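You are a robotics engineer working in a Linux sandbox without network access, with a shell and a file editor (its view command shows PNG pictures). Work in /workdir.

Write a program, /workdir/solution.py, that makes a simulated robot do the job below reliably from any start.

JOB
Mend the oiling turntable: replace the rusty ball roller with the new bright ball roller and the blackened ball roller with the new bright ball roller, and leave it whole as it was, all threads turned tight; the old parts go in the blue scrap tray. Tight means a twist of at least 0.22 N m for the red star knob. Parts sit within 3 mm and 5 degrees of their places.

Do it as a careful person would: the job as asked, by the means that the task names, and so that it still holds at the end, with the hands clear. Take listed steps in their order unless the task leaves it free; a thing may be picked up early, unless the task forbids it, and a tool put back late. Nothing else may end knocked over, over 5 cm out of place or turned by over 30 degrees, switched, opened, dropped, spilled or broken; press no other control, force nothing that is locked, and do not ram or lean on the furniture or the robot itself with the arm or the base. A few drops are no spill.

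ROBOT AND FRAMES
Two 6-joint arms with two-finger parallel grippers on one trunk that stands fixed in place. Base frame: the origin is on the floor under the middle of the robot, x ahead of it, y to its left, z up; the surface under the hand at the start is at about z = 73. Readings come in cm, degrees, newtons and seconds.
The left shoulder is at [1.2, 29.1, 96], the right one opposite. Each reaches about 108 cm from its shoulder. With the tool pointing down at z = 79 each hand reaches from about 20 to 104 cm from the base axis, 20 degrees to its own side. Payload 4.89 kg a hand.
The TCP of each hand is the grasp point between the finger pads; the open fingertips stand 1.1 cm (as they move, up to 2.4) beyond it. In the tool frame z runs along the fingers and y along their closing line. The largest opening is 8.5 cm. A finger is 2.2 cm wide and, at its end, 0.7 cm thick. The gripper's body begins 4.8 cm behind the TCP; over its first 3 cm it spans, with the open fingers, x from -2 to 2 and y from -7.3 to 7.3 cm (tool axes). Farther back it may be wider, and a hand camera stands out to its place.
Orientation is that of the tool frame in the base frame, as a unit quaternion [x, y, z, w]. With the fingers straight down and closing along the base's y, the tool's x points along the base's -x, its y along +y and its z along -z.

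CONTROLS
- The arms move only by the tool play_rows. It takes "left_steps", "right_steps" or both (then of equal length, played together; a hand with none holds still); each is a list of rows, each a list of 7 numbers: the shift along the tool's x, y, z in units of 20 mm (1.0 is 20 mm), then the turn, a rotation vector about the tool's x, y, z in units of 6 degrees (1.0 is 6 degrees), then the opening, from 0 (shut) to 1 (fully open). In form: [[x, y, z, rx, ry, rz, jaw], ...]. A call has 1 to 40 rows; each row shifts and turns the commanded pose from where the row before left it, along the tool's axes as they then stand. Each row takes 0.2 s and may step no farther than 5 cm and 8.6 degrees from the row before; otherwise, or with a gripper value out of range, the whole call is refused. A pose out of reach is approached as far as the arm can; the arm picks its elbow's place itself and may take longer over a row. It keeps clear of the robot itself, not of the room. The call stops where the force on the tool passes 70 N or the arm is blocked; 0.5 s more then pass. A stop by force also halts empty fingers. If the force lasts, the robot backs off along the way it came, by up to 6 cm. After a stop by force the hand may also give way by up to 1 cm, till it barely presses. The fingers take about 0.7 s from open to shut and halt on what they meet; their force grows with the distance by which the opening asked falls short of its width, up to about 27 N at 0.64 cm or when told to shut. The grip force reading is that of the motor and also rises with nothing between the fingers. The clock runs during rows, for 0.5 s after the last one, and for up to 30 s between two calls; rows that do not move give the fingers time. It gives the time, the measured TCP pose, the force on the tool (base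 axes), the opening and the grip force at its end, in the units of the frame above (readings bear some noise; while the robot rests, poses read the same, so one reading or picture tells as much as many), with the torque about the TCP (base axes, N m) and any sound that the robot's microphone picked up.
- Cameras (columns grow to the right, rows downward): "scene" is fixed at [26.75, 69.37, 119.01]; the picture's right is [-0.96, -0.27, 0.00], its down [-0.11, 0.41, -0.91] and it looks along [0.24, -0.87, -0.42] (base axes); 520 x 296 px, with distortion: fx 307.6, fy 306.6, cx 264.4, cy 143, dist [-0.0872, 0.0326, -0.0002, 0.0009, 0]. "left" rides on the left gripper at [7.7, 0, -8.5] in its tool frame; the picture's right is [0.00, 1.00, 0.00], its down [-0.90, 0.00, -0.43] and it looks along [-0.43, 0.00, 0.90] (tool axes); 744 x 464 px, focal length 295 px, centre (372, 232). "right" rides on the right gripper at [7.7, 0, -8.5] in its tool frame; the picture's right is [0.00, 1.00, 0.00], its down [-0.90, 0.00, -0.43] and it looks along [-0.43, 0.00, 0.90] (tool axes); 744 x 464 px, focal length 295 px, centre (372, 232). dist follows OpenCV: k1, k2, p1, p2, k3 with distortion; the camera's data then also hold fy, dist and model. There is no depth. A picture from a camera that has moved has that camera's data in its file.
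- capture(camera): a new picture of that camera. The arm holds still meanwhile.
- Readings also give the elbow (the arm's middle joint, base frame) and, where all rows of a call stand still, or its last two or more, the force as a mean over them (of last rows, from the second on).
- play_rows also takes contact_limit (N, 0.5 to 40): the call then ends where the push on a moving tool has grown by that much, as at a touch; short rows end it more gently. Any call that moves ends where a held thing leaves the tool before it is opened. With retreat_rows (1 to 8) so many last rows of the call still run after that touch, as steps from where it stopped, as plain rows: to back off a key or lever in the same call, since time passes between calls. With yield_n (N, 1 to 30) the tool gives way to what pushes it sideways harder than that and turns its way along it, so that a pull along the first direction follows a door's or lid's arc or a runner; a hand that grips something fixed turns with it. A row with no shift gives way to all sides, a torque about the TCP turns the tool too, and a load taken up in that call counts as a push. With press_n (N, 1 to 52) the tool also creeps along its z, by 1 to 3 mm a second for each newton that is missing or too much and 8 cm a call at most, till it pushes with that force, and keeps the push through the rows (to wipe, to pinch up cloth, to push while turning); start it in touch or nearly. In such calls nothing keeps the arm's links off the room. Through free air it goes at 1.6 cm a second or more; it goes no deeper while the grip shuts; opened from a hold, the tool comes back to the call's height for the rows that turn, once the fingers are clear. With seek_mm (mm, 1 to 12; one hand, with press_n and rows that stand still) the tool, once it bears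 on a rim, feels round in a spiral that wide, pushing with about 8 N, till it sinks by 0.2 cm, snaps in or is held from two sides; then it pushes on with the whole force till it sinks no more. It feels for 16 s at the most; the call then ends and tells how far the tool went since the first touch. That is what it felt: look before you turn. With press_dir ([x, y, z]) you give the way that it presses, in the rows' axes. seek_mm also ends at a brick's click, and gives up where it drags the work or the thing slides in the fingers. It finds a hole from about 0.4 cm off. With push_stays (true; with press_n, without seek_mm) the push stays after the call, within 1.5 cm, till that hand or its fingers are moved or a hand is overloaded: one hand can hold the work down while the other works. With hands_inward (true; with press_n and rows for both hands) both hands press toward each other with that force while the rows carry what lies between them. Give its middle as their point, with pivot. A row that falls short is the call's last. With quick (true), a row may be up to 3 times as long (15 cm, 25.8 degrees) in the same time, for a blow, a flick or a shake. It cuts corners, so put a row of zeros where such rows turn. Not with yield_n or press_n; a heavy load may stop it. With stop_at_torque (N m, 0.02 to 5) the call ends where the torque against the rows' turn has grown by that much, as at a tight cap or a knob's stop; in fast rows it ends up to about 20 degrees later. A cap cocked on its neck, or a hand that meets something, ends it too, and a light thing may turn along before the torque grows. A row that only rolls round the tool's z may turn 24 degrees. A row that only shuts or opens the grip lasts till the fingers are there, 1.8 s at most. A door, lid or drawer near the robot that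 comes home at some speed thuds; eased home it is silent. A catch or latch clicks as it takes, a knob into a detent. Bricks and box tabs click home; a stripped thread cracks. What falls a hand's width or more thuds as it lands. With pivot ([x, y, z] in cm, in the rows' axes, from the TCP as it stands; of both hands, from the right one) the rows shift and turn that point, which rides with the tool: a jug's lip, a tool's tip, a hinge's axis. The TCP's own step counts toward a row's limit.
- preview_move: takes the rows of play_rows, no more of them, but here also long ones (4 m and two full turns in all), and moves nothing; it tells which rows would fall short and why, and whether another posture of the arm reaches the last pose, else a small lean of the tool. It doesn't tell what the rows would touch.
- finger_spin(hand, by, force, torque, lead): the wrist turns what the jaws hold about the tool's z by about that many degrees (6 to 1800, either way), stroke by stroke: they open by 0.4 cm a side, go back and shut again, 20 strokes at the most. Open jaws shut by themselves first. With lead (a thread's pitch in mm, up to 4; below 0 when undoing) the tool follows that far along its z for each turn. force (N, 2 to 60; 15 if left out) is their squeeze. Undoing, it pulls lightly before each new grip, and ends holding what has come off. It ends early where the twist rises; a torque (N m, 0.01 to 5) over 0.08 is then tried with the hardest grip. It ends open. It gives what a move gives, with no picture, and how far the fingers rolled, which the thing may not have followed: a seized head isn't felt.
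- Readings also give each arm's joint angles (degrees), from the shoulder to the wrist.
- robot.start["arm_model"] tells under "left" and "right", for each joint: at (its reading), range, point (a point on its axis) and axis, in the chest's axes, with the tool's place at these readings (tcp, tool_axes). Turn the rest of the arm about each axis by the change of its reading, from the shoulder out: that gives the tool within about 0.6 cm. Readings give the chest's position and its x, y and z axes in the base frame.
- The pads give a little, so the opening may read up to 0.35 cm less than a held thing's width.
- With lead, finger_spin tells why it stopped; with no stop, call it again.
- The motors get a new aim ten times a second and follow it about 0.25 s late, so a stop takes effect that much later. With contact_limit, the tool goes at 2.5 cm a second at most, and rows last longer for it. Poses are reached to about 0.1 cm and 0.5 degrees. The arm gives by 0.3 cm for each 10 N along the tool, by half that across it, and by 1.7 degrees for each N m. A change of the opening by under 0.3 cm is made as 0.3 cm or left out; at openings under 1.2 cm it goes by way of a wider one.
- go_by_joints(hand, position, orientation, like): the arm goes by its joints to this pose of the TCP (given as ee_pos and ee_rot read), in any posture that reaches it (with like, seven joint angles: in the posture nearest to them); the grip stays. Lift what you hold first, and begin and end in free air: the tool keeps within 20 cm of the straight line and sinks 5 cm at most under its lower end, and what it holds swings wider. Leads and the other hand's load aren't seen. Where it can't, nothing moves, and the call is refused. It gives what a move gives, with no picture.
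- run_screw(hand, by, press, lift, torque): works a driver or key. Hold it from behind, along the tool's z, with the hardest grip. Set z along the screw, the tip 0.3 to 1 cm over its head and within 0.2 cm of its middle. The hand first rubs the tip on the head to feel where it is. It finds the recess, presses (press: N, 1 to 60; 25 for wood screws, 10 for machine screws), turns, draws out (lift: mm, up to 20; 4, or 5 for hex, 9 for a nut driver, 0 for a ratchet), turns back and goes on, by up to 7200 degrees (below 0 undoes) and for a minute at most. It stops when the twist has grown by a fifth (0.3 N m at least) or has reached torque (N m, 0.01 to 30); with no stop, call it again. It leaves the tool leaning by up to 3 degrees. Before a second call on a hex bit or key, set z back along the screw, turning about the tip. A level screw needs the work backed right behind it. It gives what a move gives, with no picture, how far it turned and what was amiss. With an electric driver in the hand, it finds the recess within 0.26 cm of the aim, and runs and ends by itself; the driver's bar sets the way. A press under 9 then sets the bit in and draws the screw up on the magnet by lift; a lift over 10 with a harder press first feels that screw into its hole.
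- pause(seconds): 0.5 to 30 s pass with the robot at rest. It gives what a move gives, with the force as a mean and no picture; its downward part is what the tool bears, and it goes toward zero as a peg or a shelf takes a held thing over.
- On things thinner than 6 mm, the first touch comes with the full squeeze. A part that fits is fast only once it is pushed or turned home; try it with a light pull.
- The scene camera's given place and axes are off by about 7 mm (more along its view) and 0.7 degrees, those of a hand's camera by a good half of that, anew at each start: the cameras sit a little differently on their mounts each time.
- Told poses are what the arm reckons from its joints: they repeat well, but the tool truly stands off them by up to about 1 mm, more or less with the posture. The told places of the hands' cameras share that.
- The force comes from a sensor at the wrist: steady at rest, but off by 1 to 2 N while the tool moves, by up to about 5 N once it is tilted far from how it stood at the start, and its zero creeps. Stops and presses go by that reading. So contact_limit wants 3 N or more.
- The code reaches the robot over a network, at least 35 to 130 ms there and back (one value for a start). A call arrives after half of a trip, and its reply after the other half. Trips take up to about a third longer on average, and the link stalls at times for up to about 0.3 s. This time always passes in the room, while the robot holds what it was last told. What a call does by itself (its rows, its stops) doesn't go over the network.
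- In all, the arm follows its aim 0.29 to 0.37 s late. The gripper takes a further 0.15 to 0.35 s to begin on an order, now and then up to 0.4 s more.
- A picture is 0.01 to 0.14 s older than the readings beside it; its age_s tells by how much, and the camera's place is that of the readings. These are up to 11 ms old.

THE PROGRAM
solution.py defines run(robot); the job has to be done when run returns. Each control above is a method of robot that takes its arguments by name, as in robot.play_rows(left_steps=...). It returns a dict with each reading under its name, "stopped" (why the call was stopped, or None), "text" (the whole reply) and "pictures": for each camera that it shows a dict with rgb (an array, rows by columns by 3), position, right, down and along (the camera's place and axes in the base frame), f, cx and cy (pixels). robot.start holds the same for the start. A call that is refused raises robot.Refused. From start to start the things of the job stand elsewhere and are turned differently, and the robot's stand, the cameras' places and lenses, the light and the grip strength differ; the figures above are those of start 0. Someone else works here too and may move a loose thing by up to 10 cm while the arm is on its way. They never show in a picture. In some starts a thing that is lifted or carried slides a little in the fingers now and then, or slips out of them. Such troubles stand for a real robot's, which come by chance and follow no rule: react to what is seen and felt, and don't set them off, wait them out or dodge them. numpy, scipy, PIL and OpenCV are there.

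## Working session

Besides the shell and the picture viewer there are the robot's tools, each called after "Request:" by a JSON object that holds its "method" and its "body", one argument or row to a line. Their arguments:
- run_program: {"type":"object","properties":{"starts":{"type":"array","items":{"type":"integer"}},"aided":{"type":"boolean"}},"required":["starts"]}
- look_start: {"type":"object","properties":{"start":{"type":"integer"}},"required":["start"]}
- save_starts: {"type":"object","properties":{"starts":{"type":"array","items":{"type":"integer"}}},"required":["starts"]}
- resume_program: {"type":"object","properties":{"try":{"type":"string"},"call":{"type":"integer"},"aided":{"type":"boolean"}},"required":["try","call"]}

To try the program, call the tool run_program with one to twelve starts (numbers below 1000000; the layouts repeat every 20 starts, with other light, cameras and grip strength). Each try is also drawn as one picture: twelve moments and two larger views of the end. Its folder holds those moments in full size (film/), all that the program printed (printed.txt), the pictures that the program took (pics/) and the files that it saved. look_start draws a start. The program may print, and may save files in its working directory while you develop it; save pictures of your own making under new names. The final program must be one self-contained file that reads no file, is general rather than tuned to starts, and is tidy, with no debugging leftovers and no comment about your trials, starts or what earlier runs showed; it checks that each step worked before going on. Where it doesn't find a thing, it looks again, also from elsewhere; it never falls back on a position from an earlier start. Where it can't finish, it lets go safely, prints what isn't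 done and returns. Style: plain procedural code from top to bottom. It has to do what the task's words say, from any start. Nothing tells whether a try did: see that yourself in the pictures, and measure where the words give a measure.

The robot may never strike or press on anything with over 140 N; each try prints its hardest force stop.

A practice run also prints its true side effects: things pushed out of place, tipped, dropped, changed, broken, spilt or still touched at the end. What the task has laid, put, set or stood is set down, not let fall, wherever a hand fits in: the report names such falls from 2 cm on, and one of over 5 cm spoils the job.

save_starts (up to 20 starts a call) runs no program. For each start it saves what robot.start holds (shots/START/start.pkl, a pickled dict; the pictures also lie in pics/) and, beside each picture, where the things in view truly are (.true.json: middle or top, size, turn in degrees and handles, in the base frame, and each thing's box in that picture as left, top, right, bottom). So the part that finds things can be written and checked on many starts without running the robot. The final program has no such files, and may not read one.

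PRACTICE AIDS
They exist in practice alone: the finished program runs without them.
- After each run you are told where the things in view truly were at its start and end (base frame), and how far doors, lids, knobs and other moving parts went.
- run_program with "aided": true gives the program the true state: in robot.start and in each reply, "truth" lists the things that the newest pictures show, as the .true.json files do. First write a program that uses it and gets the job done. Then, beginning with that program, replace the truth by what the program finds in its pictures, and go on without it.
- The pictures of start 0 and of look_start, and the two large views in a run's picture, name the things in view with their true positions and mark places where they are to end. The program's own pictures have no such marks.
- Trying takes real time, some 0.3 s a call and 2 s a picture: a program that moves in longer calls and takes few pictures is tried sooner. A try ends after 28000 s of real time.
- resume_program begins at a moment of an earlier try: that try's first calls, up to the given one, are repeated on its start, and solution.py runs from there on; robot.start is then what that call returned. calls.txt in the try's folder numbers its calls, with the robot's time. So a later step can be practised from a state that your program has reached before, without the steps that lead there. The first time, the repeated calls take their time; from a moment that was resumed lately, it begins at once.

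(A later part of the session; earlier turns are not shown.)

```bash
cd /workdir; for s in 225 227; do echo "== $s"; grep -B2 -A26 "MISHAP" runs/034_start$s/log.txt | grep -E "MISHAP|FOUND|closed|set down|carried|SLID|=====|fit |let go" | cut -c1-150; done | head -70; grep -hE "disc down| told " runs/034_*/log.txt | sed 's/.*\(disc down \S*\).*/\1/; s/.*\(told \[[^]]*\]\).*/\1/' | uniq | tr '\n' ';'
```

```text
== 225
 489.2 #357 MISHAP the washer left the fingers p [53.32  0.41 14.7 ] F [0.4, 0.3, 0.2] Tz 0.0 gap 0.0 gf 29.2 J7 29.1 stopped in row 11 (left hand): t
 501.9 #371 FOUND washer [54.11  3.9  -0.07]  T -
 509.3 #376 MISHAP a part is not where it was last seen p [54.09  3.92  5.67] F [0.9, 0.2, 0.5] Tz 0.03 gap 5.04 gf 0.1 J7 76.0 
 522.4 #390 FOUND washer [58.05 10.56 -0.16]  T -
 535.0 #398 closed washer p [58.03 10.54  2.43] F [0.5, 0.0, -0.1] Tz 0.01 gap 3.24 gf 36.8 J7 18.4 
 541.1 #401 carried washer p [ 50.94 -11.98  14.56] F [0.6, 0.4, -0.4] Tz 0.04 gap 3.24 gf 36.6 J7 39.2 
 549.6 #407 fit washer nudge [0. 0. 0.] high 0.06 p [ 50.78 -12.    10.38] F [0.9, 0.3, 0.7] Tz 0.03 gap 3.24 gf 36.8 J7 59.2 stopped in row 14 (left 
 550.8 #408 let go washer [ 50.83 -12.01   7.96] p [ 50.78 -12.    10.38] F [0.7, 0.2, 0.4] Tz 0.02 gap 4.84 gf 0.1 J7 59.2 
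 555.0 #413 FOUND washer [ 50.8  -12.     7.93]  T -
 555.0 #413 ===== screw the knob tight real 1122
 558.3 #417 FOUND knob [34.86 -2.85 -0.05]  T -
 570.5 #425 closed knob p [34.86 -2.84  2.57] F [0.6, -0.1, 0.2] Tz 0.02 gap 3.92 gf 36.2 J7 142.6 
 576.1 #428 carried knob p [ 50.86 -12.03  14.88] F [0.5, 0.4, -0.2] Tz 0.02 gap 3.92 gf 36.4 J7 139.3 
== 227
 208.6 #137 carried washer p [ 49.11 -10.66  12.39] F [0.3, -0.2, 0.5] Tz 0.01 gap 3.37 gf 25.4 J7 58.9 
 212.9 #139 MISHAP the washer left the fingers p [56.16 11.12 14.56] F [0.7, -0.7, 0.7] Tz 0.02 gap 0.0 gf 19.3 J7 18.5 stopped in row 12 (left hand):
 227.3 #153 FOUND washer [54.95  7.37 -0.11]  T -
 242.8 #162 closed washer p [55.06  7.35  2.46] F [0.3, -0.3, 4.3] Tz 0.02 gap 3.37 gf 25.6 J7 42.2 
 244.1 #164 MISHAP the washer left the fingers p [55.    7.38  5.55] F [0.0, -0.8, 0.2] Tz 0.02 gap 0.0 gf 20.3 J7 42.2 stopped in row 3 (left hand): 
 250.8 #170 FOUND washer [54.84  8.07 -0.11]  T -
 264.9 #178 closed washer p [54.85  8.04  2.43] F [1.2, -0.5, 0.5] Tz 0.02 gap 3.37 gf 26.4 J7 41.6 
 267.9 #181 carried washer p [54.85  8.06  7.68] F [0.6, -0.6, -0.5] Tz 0.03 gap 3.37 gf 25.6 J7 42.1 
 272.2 #183 carried washer p [59.95 23.6  11.07] F [0.9, -1.2, 1.0] Tz 0.02 gap 3.37 gf 26.6 J7 5.6 
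 279.7 #188 set down washer [0. 0. 0.] -0.01 p [59.95 23.66  2.42] F [0.3, 0.0, 1.5] Tz 0.03 gap 3.37 gf 25.8 J7 5.0 stopped in row 10 (left hand): th
 281.0 #189 let go washer [59.97 23.65 -0.01] p [59.95 23.66  2.42] F [0.2, 0.0, 0.9] Tz 0.03 gap 4.75 gf 0.0 J7 5.0 
 286.5 #194 FOUND washer [59.96 23.65 -0.13]  T -
 286.5 #194 ===== take off the disc real 569
 291.4 #198 FOUND disc [ 49.19 -10.71   4.26]  T -
 300.9 #205 closed disc p [ 49.23 -10.71   7.77] F [1.0, -0.6, 1.3] Tz 0.02 gap 4.39 gf 25.9 J7 19.3 
 306.5 #208 carried disc p [47.61 11.17 15.26] F [0.3, -0.3, -2.4] Tz 0.03 gap 4.39 gf 25.5 J7 1.5 
 351.1 #241 MISHAP the rusty roller left the fingers p [35.74  5.53 10.94] F [0.1, -0.7, 0.8] Tz 0.04 gap 0.0 gf 20.4 J7 34.3 stopped in row 10 (left 
 370.8 #260 FOUND rusty roller [37.23 -3.56 -0.73] [ 0.07  0.09 -0.99] T -
 390.9 #271 closed rusty roller p [37.26 -3.59  2.8 ] F [1.5, -0.3, 1.0] Tz 0.04 gap 2.81 gf 25.5 J7 -28.5 
 396.7 #273 carried rusty roller p [30.05 20.67 10.92] F [0.6, -0.3, 0.1] Tz 0.03 gap 2.81 gf 25.5 J7 -53.5 
 405.1 #279 set down rusty roller [0. 0. 0.] -0.77 p [30.05 20.61  3.17] F [0.2, -0.3, 2.0] Tz 0.02 gap 2.81 gf 25.9 J7 -103.2 stopped in row 11 (left
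 406.5 #280 let go rusty roller [30.04 20.63 -0.37] p [30.04 20.61  3.17] F [0.5, -0.2, 1.4] Tz 0.03 gap 4.16 gf 0.1 J7 -103.2 
 419.5 #291 FOUND rusty roller [30.01 20.55 -0.38] [ 0.  0. -1.] T -
 541.2 #376 MISHAP the second new roller left the fingers p [ 55.45 -13.55  14.06] F [0.6, -1.1, 1.0] Tz 0.02 gap 0.0 gf 20.9 J7 -42.3 stopped in row 
 554.8 #388 FOUND second new roller [ 55.37 -12.86   2.16] [-0.04  0.32  0.95] T -
 566.3 #393 closed second new roller p [ 55.37 -12.84   5.69] F [-0.1, -0.5, 1.8] Tz 0.03 gap 2.77 gf 25.4 J7 -45.0 
 573.5 #396 carried second new roller p [53.56 26.09 12.45] F [0.3, -1.3, 1.4] Tz 0.03 gap 2.77 gf 25.4 J7 -79.6 
 582.6 #400 set down second new roller [0. 0. 0.] 0.17 p [54.15 26.16  3.61] F [0.3, -0.7, 2.1] Tz 0.0 gap 2.77 gf 26.0 J7 10.3 stopped in row 9 (left
 584.0 #401 let go second new roller [53.62 26.04  0.17] p [54.15 26.15  3.61] F [-0.1, -0.6, 1.4] Tz -0.01 gap 4.16 gf 0.1 J7 10.3 
 589.7 #406 FOUND second new roller [53.68 26.12 -0.02]  T -
 601.4 #413 closed second new roller p [53.69 26.13  3.79] F [1.1, -0.7, 2.0] Tz 0.02 gap 2.81 gf 25.9 J7 3.0 
 608.9 #416 carried second new roller p [ 55.16 -13.5   12.66] F [0.3, -0.3, 1.0] Tz 0.01 gap 2.81 gf 25.8 J7 37.9 
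 619.3 #424 fit second new roller nudge [0. 0. 0.] high 0.01 p [ 55.41 -13.37   5.32] F [0.1, -1.2, 2.9] Tz 0.02 gap 2.81 gf 25.5 J7 37.7 stopped in r
 620.7 #425 let go second new roller [ 55.42 -13.4    1.51] p [ 55.41 -13.37   5.32] F [-0.1, -1.5, 2.1] Tz 0.02 gap 4.16 gf 0.1 J7 37.7 
 626.0 #430 FOUND second new roller [ 55.39 -13.34   1.4 ]  T -
 626.0 #430 ===== put back the disc real 1133
told [ 7.56 -0.01 -8.16];disc down -0.02;told [ 7.96  0.01 -8.33];disc down -0.05;told [ 7.49  0.01 -8.02];disc down -0.04;told [ 7.69 -0.   -8.46];disc down -0.04;told [ 7.71 -0.02 -8.45];disc down -0.01;told [ 7.69 -0.01 -8.47];disc down -0.0;told [ 7.69 -0.03 -8.45];disc down -0.01;told [ 7.67 -0.01 -8.46];disc down -0.04;told [ 7.65  0.01 -8.45];disc down 0.08;told [ 7.7  -0.02 -8.46];disc down -0.08;told [ 7.67  0.   -8.45];disc down -0.05;told [ 7.7  -0.03 -8.46];disc down 0.01;
```

```bash
cd /workdir && cat dev/build.sh && wc -l src/*.py && cat src/a_head.py src/b_motion.py
```

```text
#!/bin/bash
# build.sh [final]
cd /workdir/src
if [ "$1" = final ]; then cat [a-z]_*.py | grep -v '# dev$' | python3 -c "
import sys,re
s=sys.stdin.read(); s=re.sub(r'\n{4,}','\n\n\n',s); sys.stdout.write(s)" > ../solution.py; else cat [a-z]_*.py > ../solution.py; fi
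cd ..; python3 -c "import solution" && wc -l solution.py; python3 -m pyflakes solution.py 2>/dev/null
exit 0
  102 src/a_head.py
  147 src/b_motion.py
  170 src/c_vision.py
  197 src/d_map.py
  276 src/e_find.py
  108 src/e_roller.py
  207 src/f_handle.py
  282 src/g_steps.py
   30 src/z_run.py
 1519 total
"""Mend the oiling turntable with the left hand.

Knob, washer and disc (with its bush) are parked on the bench, the two worn rollers are
exchanged, and the turntable is built up again. Lengths are in cm and angles in degrees.
A part's place is the middle of its underside, with its height counted from the bench.
"""
from types import SimpleNamespace

import cv2
import numpy as np
from scipy import ndimage
from scipy.optimize import least_squares
from scipy.spatial.transform import Rotation

UP = np.array([0, 0, 1.0])
DOWN = np.diag([-1.0, 1.0, -1.0])
CAMERA = np.array([7.7, 0.0, -8.5])  # roughly where it rides on the hand
CAMERA_AXES = np.array([[0, -0.9024, -0.4309], [1, 0, 0], [0, -0.4309, 0.9024]])
ARM_FOOT = np.array([6.0, 42.0])
FULL_GAP = 8.5
YAWS = range(-170, 101, 10)
PITCH_RANGE = (-60, 33)  # positive is toward the camera's side
CLEAR = 15.5  # the empty hand passes over everything at this height

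# Colours as (brightness, red over blue, green over both) against the grey of the bench.
COLOURS = {'steel': (0.15, -0.03, 0.0), 'rust': (-0.45, 0.73, -0.1), 'soot': (-0.75, 0.16, 0.02),
           'wood': (-0.1, 0.42, 0.05), 'red': (-0.3, 1.05, -0.55), 'blue': (-0.5, -0.95, 0.03),
           'yellow': (-0.05, 1.25, 0.38), 'green': (-0.55, -0.25, 0.35)}

# rings: round edges as (radius, height); face: a band of one colour as (inner, outer radius, height);
# grip: the TCP's height over the part's underside; width: what the fingers close on.
ROLLER = dict(rings=[(1.4, 2.22), (0.71, 2.45)], face=(0.8, 1.3, 2.35), radius=1.4, top=2.8, grip=3.75, width=2.78)
PARTS = {name: SimpleNamespace(**part) for name, part in {
    'knob': dict(rings=[(0.43, 2.1)], face=(0.6, 1.5, 2.1), colour='red', radius=2.1, top=2.1, grip=2.65, width=3.9),
    'washer': dict(rings=[(1.68, 0.4), (0.457, 0.4)], face=(0.6, 1.5, 0.4), colour='steel', radius=1.7, top=0.4,
                   grip=2.2, width=3.38),
    'disc': dict(rings=[(9.5, 1.14), (2.2, 2.56)], face=(3.0, 6.0, 1.2), colour='wood', radius=9.5, top=1.2,
                 grip=3.5, width=4.4),
    'rusty roller': dict(ROLLER, colour='rust'),
    'blackened roller': dict(ROLLER, colour='soot'),
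    'first new roller': dict(ROLLER, colour='steel'),
    'second new roller': dict(ROLLER, colour='steel')}.items()}
BASE_RINGS = [(10.0, 2.63), (0.305, 9.2)]
POCKET_RINGS = [(1.16, 1.2)]
BUSH_RINGS = [(1.3, 5.2), (0.45, 5.2)]
POCKET_CIRCLE = 6.82
FLANGE = 1.71  # the middle of a roller's flange, over its foot
SEAT = {'roller': 1.5, 'bush': 2.7, 'disc': 4.3, 'washer': 7.9, 'knob': 8.3}
STUD_TOP = 9.2
THREAD = 0.125
TIGHT = 0.22

CELL = 0.4
MAP_X, MAP_Y = np.arange(12, 84, CELL), np.arange(-62, 58, CELL)
CELLS = np.stack(np.meshgrid(MAP_X, MAP_Y, indexing='ij'), -1)
LEVELS = np.r_[0:13, 14:22:2]
UNSEEN, WALL = 28.0, 80.0


class Mishap(Exception):
    """A step went wrong in a way that a new look and another try may mend."""


class Unfinished(Exception):
    """The job cannot go on."""


import time  # dev
T0 = time.time()  # dev
def log(job, *words):  # dev
    with open('log.txt', 'a') as f:  # dev
        print('%6.1f' % job.last['clock'], '#%d' % getattr(job, 'calls', 0), *[np.round(w, 2) if isinstance(w, (float, np.ndarray)) else w for w in words], file=f)  # dev
def true(job, name):  # dev
    key = {'first new roller': 'bright', 'second new roller': 'bright', 'rusty roller': 'rusty', 'blackened roller': 'blackened'}.get(name, name)  # dev
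    found = [t for t in getattr(job, 'truth', None) or [] if key in t['name'] and 'centre' in t]  # dev
    ref = job.places[name][:2] if name in job.places and name != getattr(job.held, 'name', None) else tcp(job)[:2]  # dev
    found.sort(key=lambda t: np.hypot(*(np.array(t['centre'][:2]) - ref)))  # dev
    return 'T %s y%s t%s' % (found[0]['centre'], found[0].get('yaw'), found[0].get('tilt')) if found else 'T -'  # dev
def true_offset(job, view):  # dev
    key = {'first new roller': 'bright', 'second new roller': 'bright', 'rusty roller': 'rusty', 'blackened roller': 'blackened'}.get(job.held.name, job.held.name)  # dev
    found = sorted([t for t in getattr(job, 'truth', None) or [] if key in t['name'] and 'centre' in t], key=lambda t: np.linalg.norm(np.array(t['centre']) - view.position))  # dev
    half = {'knob': 1.05, 'washer': 0.2, 'disc': 3.5}.get(key, 1.4)  # dev
    return 'T %s t%s' % ((view.axes.T @ (np.array(found[0]['centre']) - [0, 0, half] - view.position) + view.on_hand).round(2), found[0].get('tilt')) if found else 'T -'  # dev
def feel(job):  # dev
    r = job.last  # dev
    return 'p %s F %s Tz %s gap %s gf %s J7 %s %s' % (tcp(job).round(2), r['left_force'], r['left_torque'][2], gap(job), r['left_gripper_force'], wrist(job), (r['stopped'] or '')[:70])  # dev
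np.set_printoptions(suppress=True)  # dev
DROPS = {}  # dev
def dev_drop(job, goal, height):  # dev
    name = job.held.name  # dev
    if hasattr(job.held, 'dropped') or not DROPS.get(name) or not job.held.upright: return  # dev
    job.held.dropped = True  # dev
    if not DROPS[name].pop(0): return  # dev
    if not hasattr(job, 'rng'): job.rng = np.random.default_rng(int(abs(job.mount[0]) * 1e6))  # dev
    u = job.rng.random(6)  # dev
    if 'new' in name or name == 'washer': go(job, np.r_[tcp(job)[:2], tcp(job)[2] + min(4 + 4 * u[0], height - tcp(job)[2])], 1.5)  # dev
    else: rise(job, height); go(job, np.r_[goal[:2], tcp(job)[2]], 2.0)  # dev
    tilted = Rotation.from_rotvec(np.radians(1 + 8 * u[2]) * np.sign(u[3] - 0.5) * axes(job)[:, 1]).as_matrix() @ axes(job)  # dev
    rows = line_rows(tcp(job), axes(job), tcp(job), tilted, 1.5) + [np.zeros(6)]  # dev
    log(job, 'DROPPING', name, u[:4], feel(job))  # dev
    job.last = job.robot.play_rows(left_steps=with_jaw(rows, 0) + with_jaw([np.zeros(6)] * 3, PARTS[name].width + 0.6)); job.calls += 1  # dev
    move(job, tcp(job) + [0, 0, 1])  # dev

# ---------------------------------------------------------------- moving the hand

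def hand_axes(yaw, pitch=0.0):
    return Rotation.from_euler('ZY', [yaw, -pitch], degrees=True).as_matrix() @ DOWN


def tcp(job):
    return np.array(job.last['left_ee_pos'], float) - [0, 0, job.bench]


def axes(job):
    return Rotation.from_quat(job.last['left_ee_rot']).as_matrix()


def gap(job):
    return job.last['left_finger_gap']


def wrist(job):
    return job.last['left_joint angles'][-1]


def heading(job):
    """The hand's yaw, counted on past a half turn as the wrist joint is."""
    side = axes(job)[:, 1]
    yaw = np.degrees(np.arctan2(-side[0], side[1]))
    return yaw + 360 * round((wrist(job) - job.last['left_joint angles'][0] - yaw) / 360)


def fingertip(opening):
    """How far the fingertips stand beyond the TCP."""
    return 1.08 + 5.7 * (np.sqrt(1 - (opening / 11.4 - 0.087) ** 2) - 0.753)


def with_jaw(rows, opening):
    return [[*map(float, row), float(opening / FULL_GAP)] for row in rows]


def play(job, rows, **options):
    """Play rows at the present opening. Returns whether they were stopped; notices a lost part."""
    for first in range(0, len(rows), 40):
        job.last = job.robot.play_rows(left_steps=with_jaw(rows[first:first + 40], job.opening), **options)
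        job.calls += 1  # dev
        if 'microphone' in job.last['text'] or 'sound' in job.last['text']: log(job, 'SOUND', [l for l in job.last['text'].split('\n') if 'microphone' in l or 'sound' in l])  # dev
        if job.last['stopped'] and 'as was asked' not in job.last['stopped'] and 'amount asked' not in job.last['stopped']: log(job, 'STOP', job.last['stopped'], feel(job))  # dev
        if job.held and (gap(job) < PARTS[job.held.name].width - 1.0 or 'left the tool' in (job.last['stopped'] or '')):
            job.fallen, job.held = job.held.name, None
            job.places[job.fallen] = np.r_[tcp(job)[:2], 0]
            raise Mishap(f'the {job.fallen} left the fingers')
        if job.last['stopped']:
            return True
    return False


def line_rows(start, start_axes, goal, goal_axes, step, swing=8):
    turn = Rotation.from_matrix(start_axes.T @ goal_axes).as_rotvec()
    count = int(np.ceil(max(1, np.linalg.norm(goal - start) / step, np.degrees(np.linalg.norm(turn)) / swing)))
    shift = start_axes.T @ (goal - start) / count / 2
    return [np.r_[Rotation.from_rotvec(-turn * i / count).apply(shift), np.degrees(turn) / count / 6]
            for i in range(count)]


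def move(job, goal, step=4.0, **options):
    """Take the TCP along a straight line into the aimed attitude. Returns whether it arrived."""
    goal = np.array(goal, float)
    rows = line_rows(tcp(job), axes(job), goal, hand_axes(job.yaw, job.pitch), step)
    if np.linalg.norm(rows[-1][:3]) > 0.5 and not options:
        rows.append(np.zeros(6))
    return not play(job, rows, **options) and np.linalg.norm(tcp(job) - goal) < 0.6


def go(job, goal, step=4.0):
    """Get to a place or raise. A held part is lowered only so fast that a touch stops it."""
    sinking = job.held and goal[2] < tcp(job)[2] - 0.5
    if (sinking or not move(job, goal, step)) and not move(job, goal, 0.5, contact_limit=5):
        log(job, 'SHORT', np.array(goal), job.last['text'].replace('\n', ' | ')[:900])  # dev
        raise Mishap('the hand did not get where it was sent')


def settle(job, goal, within=0.06):
    """Correct the hand's place until it is right to a fraction of a millimetre."""
    for _ in range(6):
        go(job, goal, 1.5)
        if np.linalg.norm((tcp(job) - goal)[:2]) < within:
            break


def lower(job, goal, force=4.0, step=0.4):
    """Go down gently until something is touched; returns how far above the goal that was."""
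    move(job, goal, step, contact_limit=force)
    return tcp(job)[2] - goal[2]


def roll(job, by, advance=0.0, **options):
    """Turn about the fingers' axis, clockwise as seen from above."""
    count = int(np.ceil(abs(by) / 24))
    stopped = play(job, [[0, 0, advance / count / 2, 0, 0, by / count / 6]] * count, **options)
    job.yaw = heading(job)
    return stopped


def turn_to(job, yaw, pitch=0.0):
    """Aim at a new attitude. A wide turn is made on the spot, the rest with the next move."""
    if abs(heading(job) - yaw) > 30:
        if abs(job.pitch) > 3:
            job.pitch = 0.0
            move(job, tcp(job))
        roll(job, heading(job) - yaw)
    job.yaw, job.pitch = yaw, pitch


def rise(job, height=CLEAR):
    if tcp(job)[2] < height - 0.3:
        go(job, np.r_[tcp(job)[:2], height], 1.5 if job.held else 3.0)


def set_opening(job, opening):
    if opening > 0:
        job.held = None
    if opening != job.opening:
        job.opening = opening
        play(job, [np.zeros(6)])


def within_reach(job, goal, yaw, pitch):
    """Whether the hand can turn to this attitude where it is, go over the goal and come down on it."""
    here, level, aimed = tcp(job), hand_axes(yaw), hand_axes(yaw, pitch)
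    above = np.r_[goal[:2], max(goal[2], min(here[2], CLEAR))]
    rows = line_rows(here, axes(job), here, hand_axes(heading(job)), 400, 180)
    rows.append([0, 0, 0, 0, 0, (heading(job) - yaw) / 6])
    rows += line_rows(here, level, above, aimed, 400, 180) + line_rows(above, aimed, goal, aimed, 400, 180)
    job.calls += 1  # dev
    return 'every row is in reach' in job.robot.preview_move(left_steps=with_jaw(rows, job.opening))['text']


def park_right_hand(job):
    """Stand the idle arm upright, with its shoulder turned away from the bench."""
    here = np.array(job.last['right_ee_pos'], float)
    frame = Rotation.from_quat(job.last['right_ee_rot']).as_matrix()
    above, parked = np.array([55.0, -35.0, 125.0]), np.array([34.0, -20.0, 145.0])
    rows = line_rows(here, frame, above, frame, 4) + line_rows(above, frame, parked, frame, 4)
    job.last = job.robot.play_rows(right_steps=with_jaw(rows, FULL_GAP))
    job.calls += 1  # dev
    if np.linalg.norm(job.last['right_ee_pos'] - parked) > 5:
        raise Unfinished('the right arm did not get out of the way')
```

```bash
cd /workdir && cat src/c_vision.py src/d_map.py
```

```text
# ---------------------------------------------------------------- pictures, colours and round edges

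def look(job):
    reply = job.robot.capture(camera='left')
    job.truth = reply.get('truth'); job.calls += 1  # dev
    picture = reply['pictures']['left']
    position, frame = np.array(picture['position']), np.column_stack([picture[k] for k in ('right', 'down', 'along')])
    job.camera_places.append(axes(job).T @ (position - job.last['left_ee_pos']))
    return SimpleNamespace(
        image=cv2.GaussianBlur(picture['rgb'].astype(np.float32), (0, 0), 0.6),
        position=position, f=picture['f'], middle=np.array([picture['cx'], picture['cy']]),
        frame=frame, axes=frame @ CAMERA_AXES.T, on_hand=np.median(job.camera_places, 0), gap=gap(job))


def in_hand(job, view, offsets):
    """Where points that ride with the tool were when this picture was taken."""
    return view.position - [0, 0, job.bench] + (offsets - view.on_hand) @ view.axes.T


def project(job, view, points):
    """Pixels of points, allowing for the camera's true shift and turn from its told pose."""
    told = (points + [0, 0, job.bench] - view.position) @ view.frame
    seen = (told - job.mount[:3]) @ Rotation.from_rotvec(job.mount[3:]).as_matrix()
    return view.middle + view.f * seen[..., :2] / np.maximum(seen[..., 2:], 0.1)


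def sample(image, pixels, border=cv2.BORDER_REPLICATE):
    return cv2.remap(image.astype(np.float32, copy=False), pixels.astype(np.float32), None, cv2.INTER_CUBIC,
                     borderMode=border)


def plane(xs, ys, height):
    return np.stack(np.meshgrid(xs, ys, [height], indexing='ij'), -1)[:, :, 0]


def circle(angles, centre, radius, lean=np.eye(3)):
    return centre + radius * np.stack([np.cos(angles), np.sin(angles), 0 * angles], -1) @ lean.T


def unhidden(job, view):
    """The pixels that the hand itself does not cover."""
    half, tip = view.gap / 2, fingertip(view.gap)
    finger = [(half - 0.2, tip + 0.2), (half + 1.0, tip + 0.2), (half - 0.2, tip - 4), (half + 2.0, tip - 4)]
    link = [(half + 0.2, tip - 3.8), (half + 2.2, tip - 3.6), (7.0, -6.8), (1.5, -8)]
    blocks = [[(x, side * y, z) for x in (-wide, wide) for y, z in outline]
              for side in (-1, 1) for wide, outline in ((1.3, finger), (1.7, link))]
    blocks.append([(x, y, z) for x in (-2, 2.2) for y in (-4, 4) for z in (-5.6, -8)])
    hand = np.zeros(view.image.shape[:2], np.uint8)
    for block in blocks:
        corners = project(job, view, in_hand(job, view, np.array(block)))
        cv2.fillConvexPoly(hand, cv2.convexHull(np.clip(corners, -3000, 3000).astype(np.int32)), 1)
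    return ~ndimage.binary_dilation(hand, iterations=4)


def in_sight(job, view, points):
    return sample(unhidden(job, view), project(job, view, points), cv2.BORDER_CONSTANT) > 0.5


def tints(image):
    """Brightness and two colour differences, all as logarithms."""
    red, green, blue = np.moveaxis(np.log(np.maximum(image, 0) + 12.0), -1, 0)
    return np.stack([(red + green + blue) / 3, red - blue, green - (red + blue) / 2], -1)


def colour_mask(job, image, colour):
    """Where an image is nearer to this colour than to any other."""
    seen = (tints(image) - job.grey).astype(np.float32)
    apart = {name: ((seen - np.float32(tint)) ** 2) @ np.float32([0.25, 1, 4]) for name, tint in COLOURS.items()}
    return apart[colour] <= np.minimum.reduce(list(apart.values()))


def shows(job, view, points, colour):
    return colour_mask(job, sample(view.image, project(job, view, points)), colour)


def ring_map(job, view, xs, ys, radius, height):
    """For each place on a level, how well the picture's edges follow a circle round it (up to 1)."""
    cell = xs[1] - xs[0]
    pad = int(radius / cell) + 3
    wider = [v[0] + cell * np.arange(-pad, len(v) + pad) for v in (xs, ys)]
    level = sample(view.image, project(job, view, plane(*wider, height)))
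    gx, gy = cv2.Sobel(level, -1, 0, 1) / 8, cv2.Sobel(level, -1, 1, 0) / 8
    xx, yy, xy = (gx * gx).sum(2), (gy * gy).sum(2), (gx * gy).sum(2)
    strength = xx + yy + (60 * cell) ** 2
    dx, dy = np.mgrid[-pad:pad + 1, -pad:pad + 1] * cell
    weight = np.exp(-0.5 * ((np.hypot(dx, dy) - radius) / (0.6 * cell)) ** 2)
    weight, angle = weight / weight.sum(), 2 * np.arctan2(dy, dx)
    score = (cv2.filter2D((xx - yy) / strength, -1, weight * np.cos(angle))
             + cv2.filter2D(2 * xy / strength, -1, weight * np.sin(angle)))
    return score[pad:-pad, pad:-pad]


def rings_map(job, view, xs, ys, rings, foot):
    return np.mean([ring_map(job, view, xs, ys, radius, foot + height) for radius, height in rings], 0)


def best_rings(job, views, rings, near, span, cell, feet=None):
    """The place near a point that best shows these rings, and its score."""
    xs, ys = (v + np.arange(-span, span, cell) for v in near[:2])
    feet = [near[2]] if feet is None else feet
    score = np.array([np.mean([rings_map(job, view, xs, ys, rings, foot) for view in views], 0) for foot in feet])
    k, i, j = np.unravel_index(score.argmax(), score.shape)
    return np.array([xs[i], ys[j], feet[k]]), score[k, i, j]


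def ring_edges(job, view, ring, reach):
    """The strongest edges within reach pixels of a circle: their angles, pixels and normals."""
    angles = np.linspace(0, 2 * np.pi, 120 if ring[1] > 3 else 40, endpoint=False)
    pixels = project(job, view, circle(angles, *ring))
    along = project(job, view, circle(angles + 1e-3, *ring)) - pixels
    normals = along[:, ::-1] * [1, -1] / np.linalg.norm(along, axis=1)[:, None]
    offsets = np.arange(-reach, reach + 0.01, 0.25)
    outer, inner = (sample(view.image, pixels[:, None] + (offsets[:, None] + half) * normals[:, None])
                    for half in (0.5, -0.5))
    slope = np.linalg.norm(outer - inner, axis=2)
    peak, row = slope.argmax(1), np.arange(len(angles))
    good = (peak > 0) & (peak < len(offsets) - 1) & (slope.max(1) > 5)
    good &= ((pixels > 4) & (pixels < np.array(view.image.shape[1::-1]) - 5)).all(1)
    peak = np.clip(peak, 1, len(offsets) - 2)
    before, at, after = (slope[row, peak + k] for k in (-1, 0, 1))
    offset = offsets[peak] + 0.25 * np.clip((before - after) / (2 * (before - 2 * at + after) - 1e-6), -1, 1)
    return angles[good], (pixels + offset[:, None] * normals)[good], normals[good]


def soften(errors, scale):
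    """Errors as a least-squares fit should count them: those far beyond the scale hardly pull."""
    return np.sign(errors) * np.sqrt(np.log1p((errors / scale) ** 2))


def fit_edges(views, model, guess, spreads, reaches):
    """Adjust the numbers of a model, which gives a camera and circles, until the circles lie on edges.

    Returns the numbers and the share of the circles' outline that agrees with them.
    """
    numbers = guess
    for reach in reaches:
        camera, rings = model(numbers)
        edges = [[ring_edges(camera, view, ring, min(reach, 2.5 + ring[1])) for ring in rings] for view in views]

        def errors(trial):
            camera, rings = model(trial)
            return np.concatenate([
                soften(((project(camera, view, circle(angles, *ring)) - pixels) * normals).sum(1), 0.4)
                for view, found in zip(views, edges) for ring, (angles, pixels, normals) in zip(rings, found)])

        numbers = least_squares(lambda trial: np.r_[errors(trial), (trial - guess) / spreads], numbers).x
    outline = len(views) * sum(120 if ring[1] > 3 else 40 for ring in rings)
    return numbers, np.sum(abs(errors(numbers)) < 1.2) / outline


def fit_rings(job, views, rings, foot, height_spread=1e-3, lean=0.0, lean_spread=1e-3):
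    """Refine a round part's place, and its lean about the hand's closing line."""
    def model(numbers):
        turned = Rotation.from_rotvec(np.radians(numbers[3]) * views[-1].axes[:, 1]).as_matrix()
        return job, [(numbers[:3] + height * turned[:, 2], radius, turned) for radius, height in rings]

    numbers, share = fit_edges(views, model, np.r_[foot, lean], np.array([1, 1, height_spread, lean_spread]), (3, 2, 1.25))
    return numbers[:3], numbers[3], share


def measure(job, views, rings, near, span=0.8):
    """The exact place of rings that are expected near a point and at its height."""
    foot, score = best_rings(job, views, rings, near, span, 0.06 if span < 1.5 else 0.12)
    foot, _, share = fit_rings(job, views, rings, foot)
    log(job, '   measure', rings[0], foot, 'moved', foot - near, 'score', float(score), 'share', float(share))  # dev
    if score < 0.2:
        raise Mishap('a part is not where it was last seen')
    return foot


# ---------------------------------------------------------------- what stands on the bench

def bare_bench(job, view):
    """The pixels that show the bare grey bench (the widest smooth patch of that colour), and its tint."""
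    smooth = cv2.GaussianBlur(view.image, (0, 0), 0.9)
    tint = tints(smooth)
    light = np.ascontiguousarray(tint[..., 0])
    slope = np.hypot(cv2.Sobel(light, -1, 1, 0), cv2.Sobel(light, -1, 0, 1)) / 8
    seen = unhidden(job, view)
    usual = np.zeros(3)
    for spread in (0.25, 0.1, 0.06):
        off = np.linalg.norm((tint - usual) * [0, 1, 2], axis=2)
        grey = seen & (slope < 0.028) & (off < spread) & (light > 4.3)
        if grey.sum() < 3000:
            return np.zeros_like(seen), np.full(3, np.nan)
        usual = np.median(tint[grey], 0)
    slack = np.clip((255 - smooth.max(2)) / 30, 0.3, 1)  # contrast fades where the picture is nearly white
    weakest = np.argmin([usual[1] / 2, usual[2], -usual[1] / 2])
    bench = np.exp([usual[1] / 2, usual[2], -usual[1] / 2])
    expected = tints(np.minimum((smooth[..., [weakest]] + 12) * bench / bench[weakest] - 12, 255))
    alike = seen & (np.linalg.norm((tint - expected) * [0, 1, 2], axis=2) < 0.13 * slack) & (light > usual[0] - 0.8)
    labels, _ = ndimage.label(ndimage.binary_opening(alike & (slope < 0.028 * slack), iterations=2))
    bare = labels == 1 + np.bincount(labels.ravel(), minlength=2)[1:].argmax()
    bare = ndimage.binary_dilation(bare, iterations=5, mask=alike & (slope < 0.06 * slack))
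    holes, count = ndimage.label(~bare)
    specks = (np.bincount(holes.ravel()) < 120) & (ndimage.maximum(slope / slack, holes, np.arange(count + 1)) < 0.08)
    return bare | specks[holes], usual


def distances(place):
    return np.linalg.norm(CELLS - place[:2], axis=2)


def map_value(values, points):
    return ndimage.map_coordinates(values, ((points[:, :2] - CELLS[0, 0]) / CELL).T, order=0, mode='nearest')


def cones(job, foot):
    angles = np.radians(job.cone_angle + np.array([0, 120, 240]))
    return circle(angles, foot, 7.5)


def tray_offsets(job, points):
    """How far points lie from the tray's middle, along its length and across it."""
    return abs((points[..., :2] - job.tray.middle) @ job.tray.axes)


def map_bench(job, views):
    """How high things may stand in each cell: the lowest level there through which bare bench is seen."""
    job.heights = np.full(CELLS.shape[:2], UNSEEN)
    for view in views:
        bare, _ = bare_bench(job, view)
        for level in LEVELS:
            free = sample(bare, project(job, view, plane(MAP_X, MAP_Y, level)), cv2.BORDER_CONSTANT) > 0.6
            job.heights[free & (job.heights > level)] = level
    job.heights[:np.argmax((job.heights == 0).sum(1) > 120)] = 0.5  # nothing stands before the bench's front edge
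    job.heights[distances(job.stud) < 10.6] = 0
    job.heights[(tray_offsets(job, CELLS) < [7.3, 5.8]).all(2)] = 0
    for name, foot in job.places.items():
        reach, under = (3.6, 1.8) if 0.3 < foot[2] < 1 else (PARTS[name].radius + 0.6, 0)
        near = distances(foot) < reach
        job.heights[near] = np.minimum(job.heights[near], under)
    labels, _ = ndimage.label(job.heights > 0)
    slender = (np.bincount(labels.ravel())[labels] * CELL ** 2 < 10) & (job.heights >= 4) & (distances(job.stud) > 13)
    job.heights[slender] = np.maximum(job.heights[slender], 12)  # the top of a slender thing is easily missed
    job.heights[-1] = WALL


def obstacles(job, without=None):
    """The map with the things of the job standing where they were last seen."""
    posts = [(job.stud, 10.0, 2.7), (job.stud, 0.7, STUD_TOP)]
    for name, foot in job.places.items():
        if name != without:
            posts.append((foot, PARTS[name].radius, foot[2] + PARTS[name].top))
        if name == 'disc' and not (job.held and job.held.name == name):
            posts += [(cone, radius, foot[2] + top) for cone in cones(job, foot) for radius, top in ((1.4, 4), (0.8, 7))]
            posts += [] if name == without else [(foot, 2.2, foot[2] + (2.7 if foot[2] > 3 else 5.2))]
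    heights = job.heights.copy()
    offsets = tray_offsets(job, CELLS)
    heights[(offsets < [6.7, 5.2]).all(2)] = 3.0
    heights[(offsets < [6.0, 4.5]).all(2)] = 0.4
    for place, radius, top in posts:
        heights = np.maximum(heights, top * (distances(place) <= radius + CELL / 2))
    return heights


def ground(job, name):
    """How high the ground is at least. Of a low thing the map tells no more than that it is there."""
    heights = ndimage.minimum_filter(np.where(job.heights > 1, 1.8, obstacles(job, name)), 7)
    return np.where(job.heights < 7, heights, job.heights)


def bare_round(job, name, reserved=None):
    """How much bare bench there is all round each cell in which the hand could stand a part."""
    bare = obstacles(job, name) == 0
    if reserved is not None:
        bare &= distances(reserved) > PARTS['disc'].radius + 0.5
    handy = (abs(distances(ARM_FOOT) - 59.5) < 25.5) & (CELLS[..., 0] > 28) & (CELLS[..., 0] < job.stud[0] + 14)
    return handy * ndimage.distance_transform_edt(np.pad(bare, 1))[1:-1, 1:-1] * CELL


def free_spot(job, name, room, reserved=None):
    """The spot nearest to the turntable with about this much bare bench all round it."""
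    free = bare_round(job, name, reserved)
    cost = distances(job.stud) + 12 * np.maximum(room - free, 0) + 200 * np.maximum(PARTS[name].radius + 1.2 - free, 0)
    best = np.unravel_index(cost.argmin(), cost.shape)
    log(job, 'spot', name, CELLS[best], 'free', float(free[best]))  # dev
    if free[best] < PARTS[name].radius - 0.2:
        raise Unfinished(f'there is no room on the bench for the {name}')
    return np.r_[CELLS[best], 0]


def hand_outline(opening):
    """Points on the underside of the hand, in the tool's frame."""
    half, tip = opening / 2, fingertip(opening)
    side = [(1.1, half + 0.8, tip), (0, half + 0.8, tip), (1.1, half, tip), (1.2, half + 1.3, tip - 2),
            (1.3, half + 2, tip - 3.5), (1.7, half / 2 + 4.2, -3.2), (2, 6.3 + 0.12 * opening, -4.8),
            (0, 6.3 + 0.12 * opening, -4.8), (2, 2, -4.8), (3.8, 3.8, -7)]
    camera = [(x, y, -6.3) for x in (6, 9.5) for y in (-2.2, 0, 2.2)]
    return np.array([(a * x, b * y, z) for x, y, z in side for a in (-1, 1) for b in (-1, 1)] + camera)


def arm_bearing(places):
    """The direction, in radians, in which the arm stretches when its wrist is over these places."""
    x, y = np.moveaxis(places[..., :2] - ARM_FOOT, -1, 0)
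    return np.arctan2(y, x) + np.arcsin(13.4 / np.maximum(np.hypot(x, y), 13.4))


def wrist_outline(hands, along):
    """For some places of the TCP and one direction of the fingers, points under the wrist and its housings."""
    middle = hands - 24.2 * along
    left = circle(arm_bearing(middle) + np.pi / 2, 0, 1)
    back = np.cross(left, along)
    back /= np.linalg.norm(back, axis=1, keepdims=True)
    centres = [hands - far * along for far in (12, 16, 20, 24.2)]
    centres += [middle + 5 * back] + [middle + 10 * back + aside * left for aside in (0, 5, 10, 15)]
    angles = np.arange(8) * np.pi / 4
    bowl = np.vstack([circle(angles, -5.0 * UP, 2.5), circle(angles, -2.5 * UP, 4.8)])
    return np.concatenate([centre[:, None] + bowl * (1.0 if k < 3 else 1.25) for k, centre in enumerate(centres)], 1)


def all_round(pitches, liked=0.0):
    return [(yaw, pitch, 0.002 * abs(yaw - liked) + 0.1 * abs(pitch - pitches[0])) for pitch in pitches for yaw in YAWS]


def choose_attitude(job, name, points, offset, attitudes, enough=2.0):
    """Of some points and some (yaw, pitch, dislike), the pair in reach that gives the open hand most room.

    The hand is to bring the place at offset, in the tool's frame, to the point. Returns the point, yaw and pitch.
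    """
    heights, points = obstacles(job, name), np.atleast_2d(points)
    levels = np.unique(heights)
    room_over = CELL * np.array([ndimage.distance_transform_edt(heights <= level) for level in levels[:-1]])
    options = []
    for yaw, pitch, dislike in attitudes:
        frame = hand_axes(yaw, pitch)
        hands = points - frame @ offset
        outline = hands[:, None] + hand_outline(PARTS[name].width + 1.6) @ frame.T
        if abs(pitch) > 20:
            under_wrist = wrist_outline(hands, frame[:, 2])
            outline = np.concatenate([outline, under_wrist], 1)
            dislike = dislike + 9 * (under_wrist[..., 2].min(1) < 0)
        x, y, z = np.moveaxis(outline, -1, 0)
        where = [np.searchsorted(levels[1:-1], z - 0.1), (x - MAP_X[0]) / CELL, (y - MAP_Y[0]) / CELL]
        room = np.minimum(ndimage.map_coordinates(room_over, where, order=1, mode='nearest'), enough)
        dislike = dislike + sum(abs(yaw - other) < 25 for other in job.blocked_yaws)
        merit = room.min(1) + 0.4 * room.mean(1) - dislike - 0.01 * np.linalg.norm(points - tcp(job), axis=1)
        if abs(yaw - np.degrees(arm_bearing(hands[merit.argmax()]))) < 165:
            options.append((merit.max(), room[merit.argmax()].min(), merit.argmax(), yaw, pitch))
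    for _, room, best, yaw, pitch in sorted(options, reverse=True):
        if abs(pitch) > 20 and room < 0.5:
            continue
        if within_reach(job, points[best] - hand_axes(yaw, pitch) @ offset, yaw, pitch):
            log(job, 'attitude', name, points[best], float(yaw), float(pitch), 'room', float(room))  # dev
            return points[best], yaw, pitch
    raise Unfinished(f'the hand cannot reach the place of the {name}')


def carry(job, goal):
    """Take the held part over a place, no higher than it takes to pass over what is in the way."""
    part = PARTS[job.held.name]
    start, way = tcp(job)[:2], goal[:2] - tcp(job)[:2]
    along = np.clip((CELLS - start) @ way / max(way @ way, 1e-6), 0, 1)
    aside = np.linalg.norm(CELLS - start - along[..., None] * way, axis=2)
    heights = np.clip(obstacles(job, job.held.name), 4.3, 11.5)
    hang = job.held.offset[2] + (1.65 if job.held.name == 'disc' else 0)
    height = 1.0 + max(heights[aside < reach].max() + under
                       for reach, under in ((max(part.radius + 0.5, 3.8), hang), (7.5, -1.5), (10.5, -6.0)))
    dev_drop(job, goal, height)  # dev
    rise(job, height)
    swing = np.angle(complex(*(start - ARM_FOOT)) / complex(*(goal[:2] - ARM_FOOT)), deg=True)
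    excess = wrist(job) + 1.3 * swing - np.clip(wrist(job) + 1.3 * swing, -165, 165)
    turn_to(job, job.yaw - excess, job.pitch)
    go(job, np.r_[goal[:2], max(height, tcp(job)[2])], 2.0)
    log(job, 'carried', job.held.name, feel(job))  # dev
```

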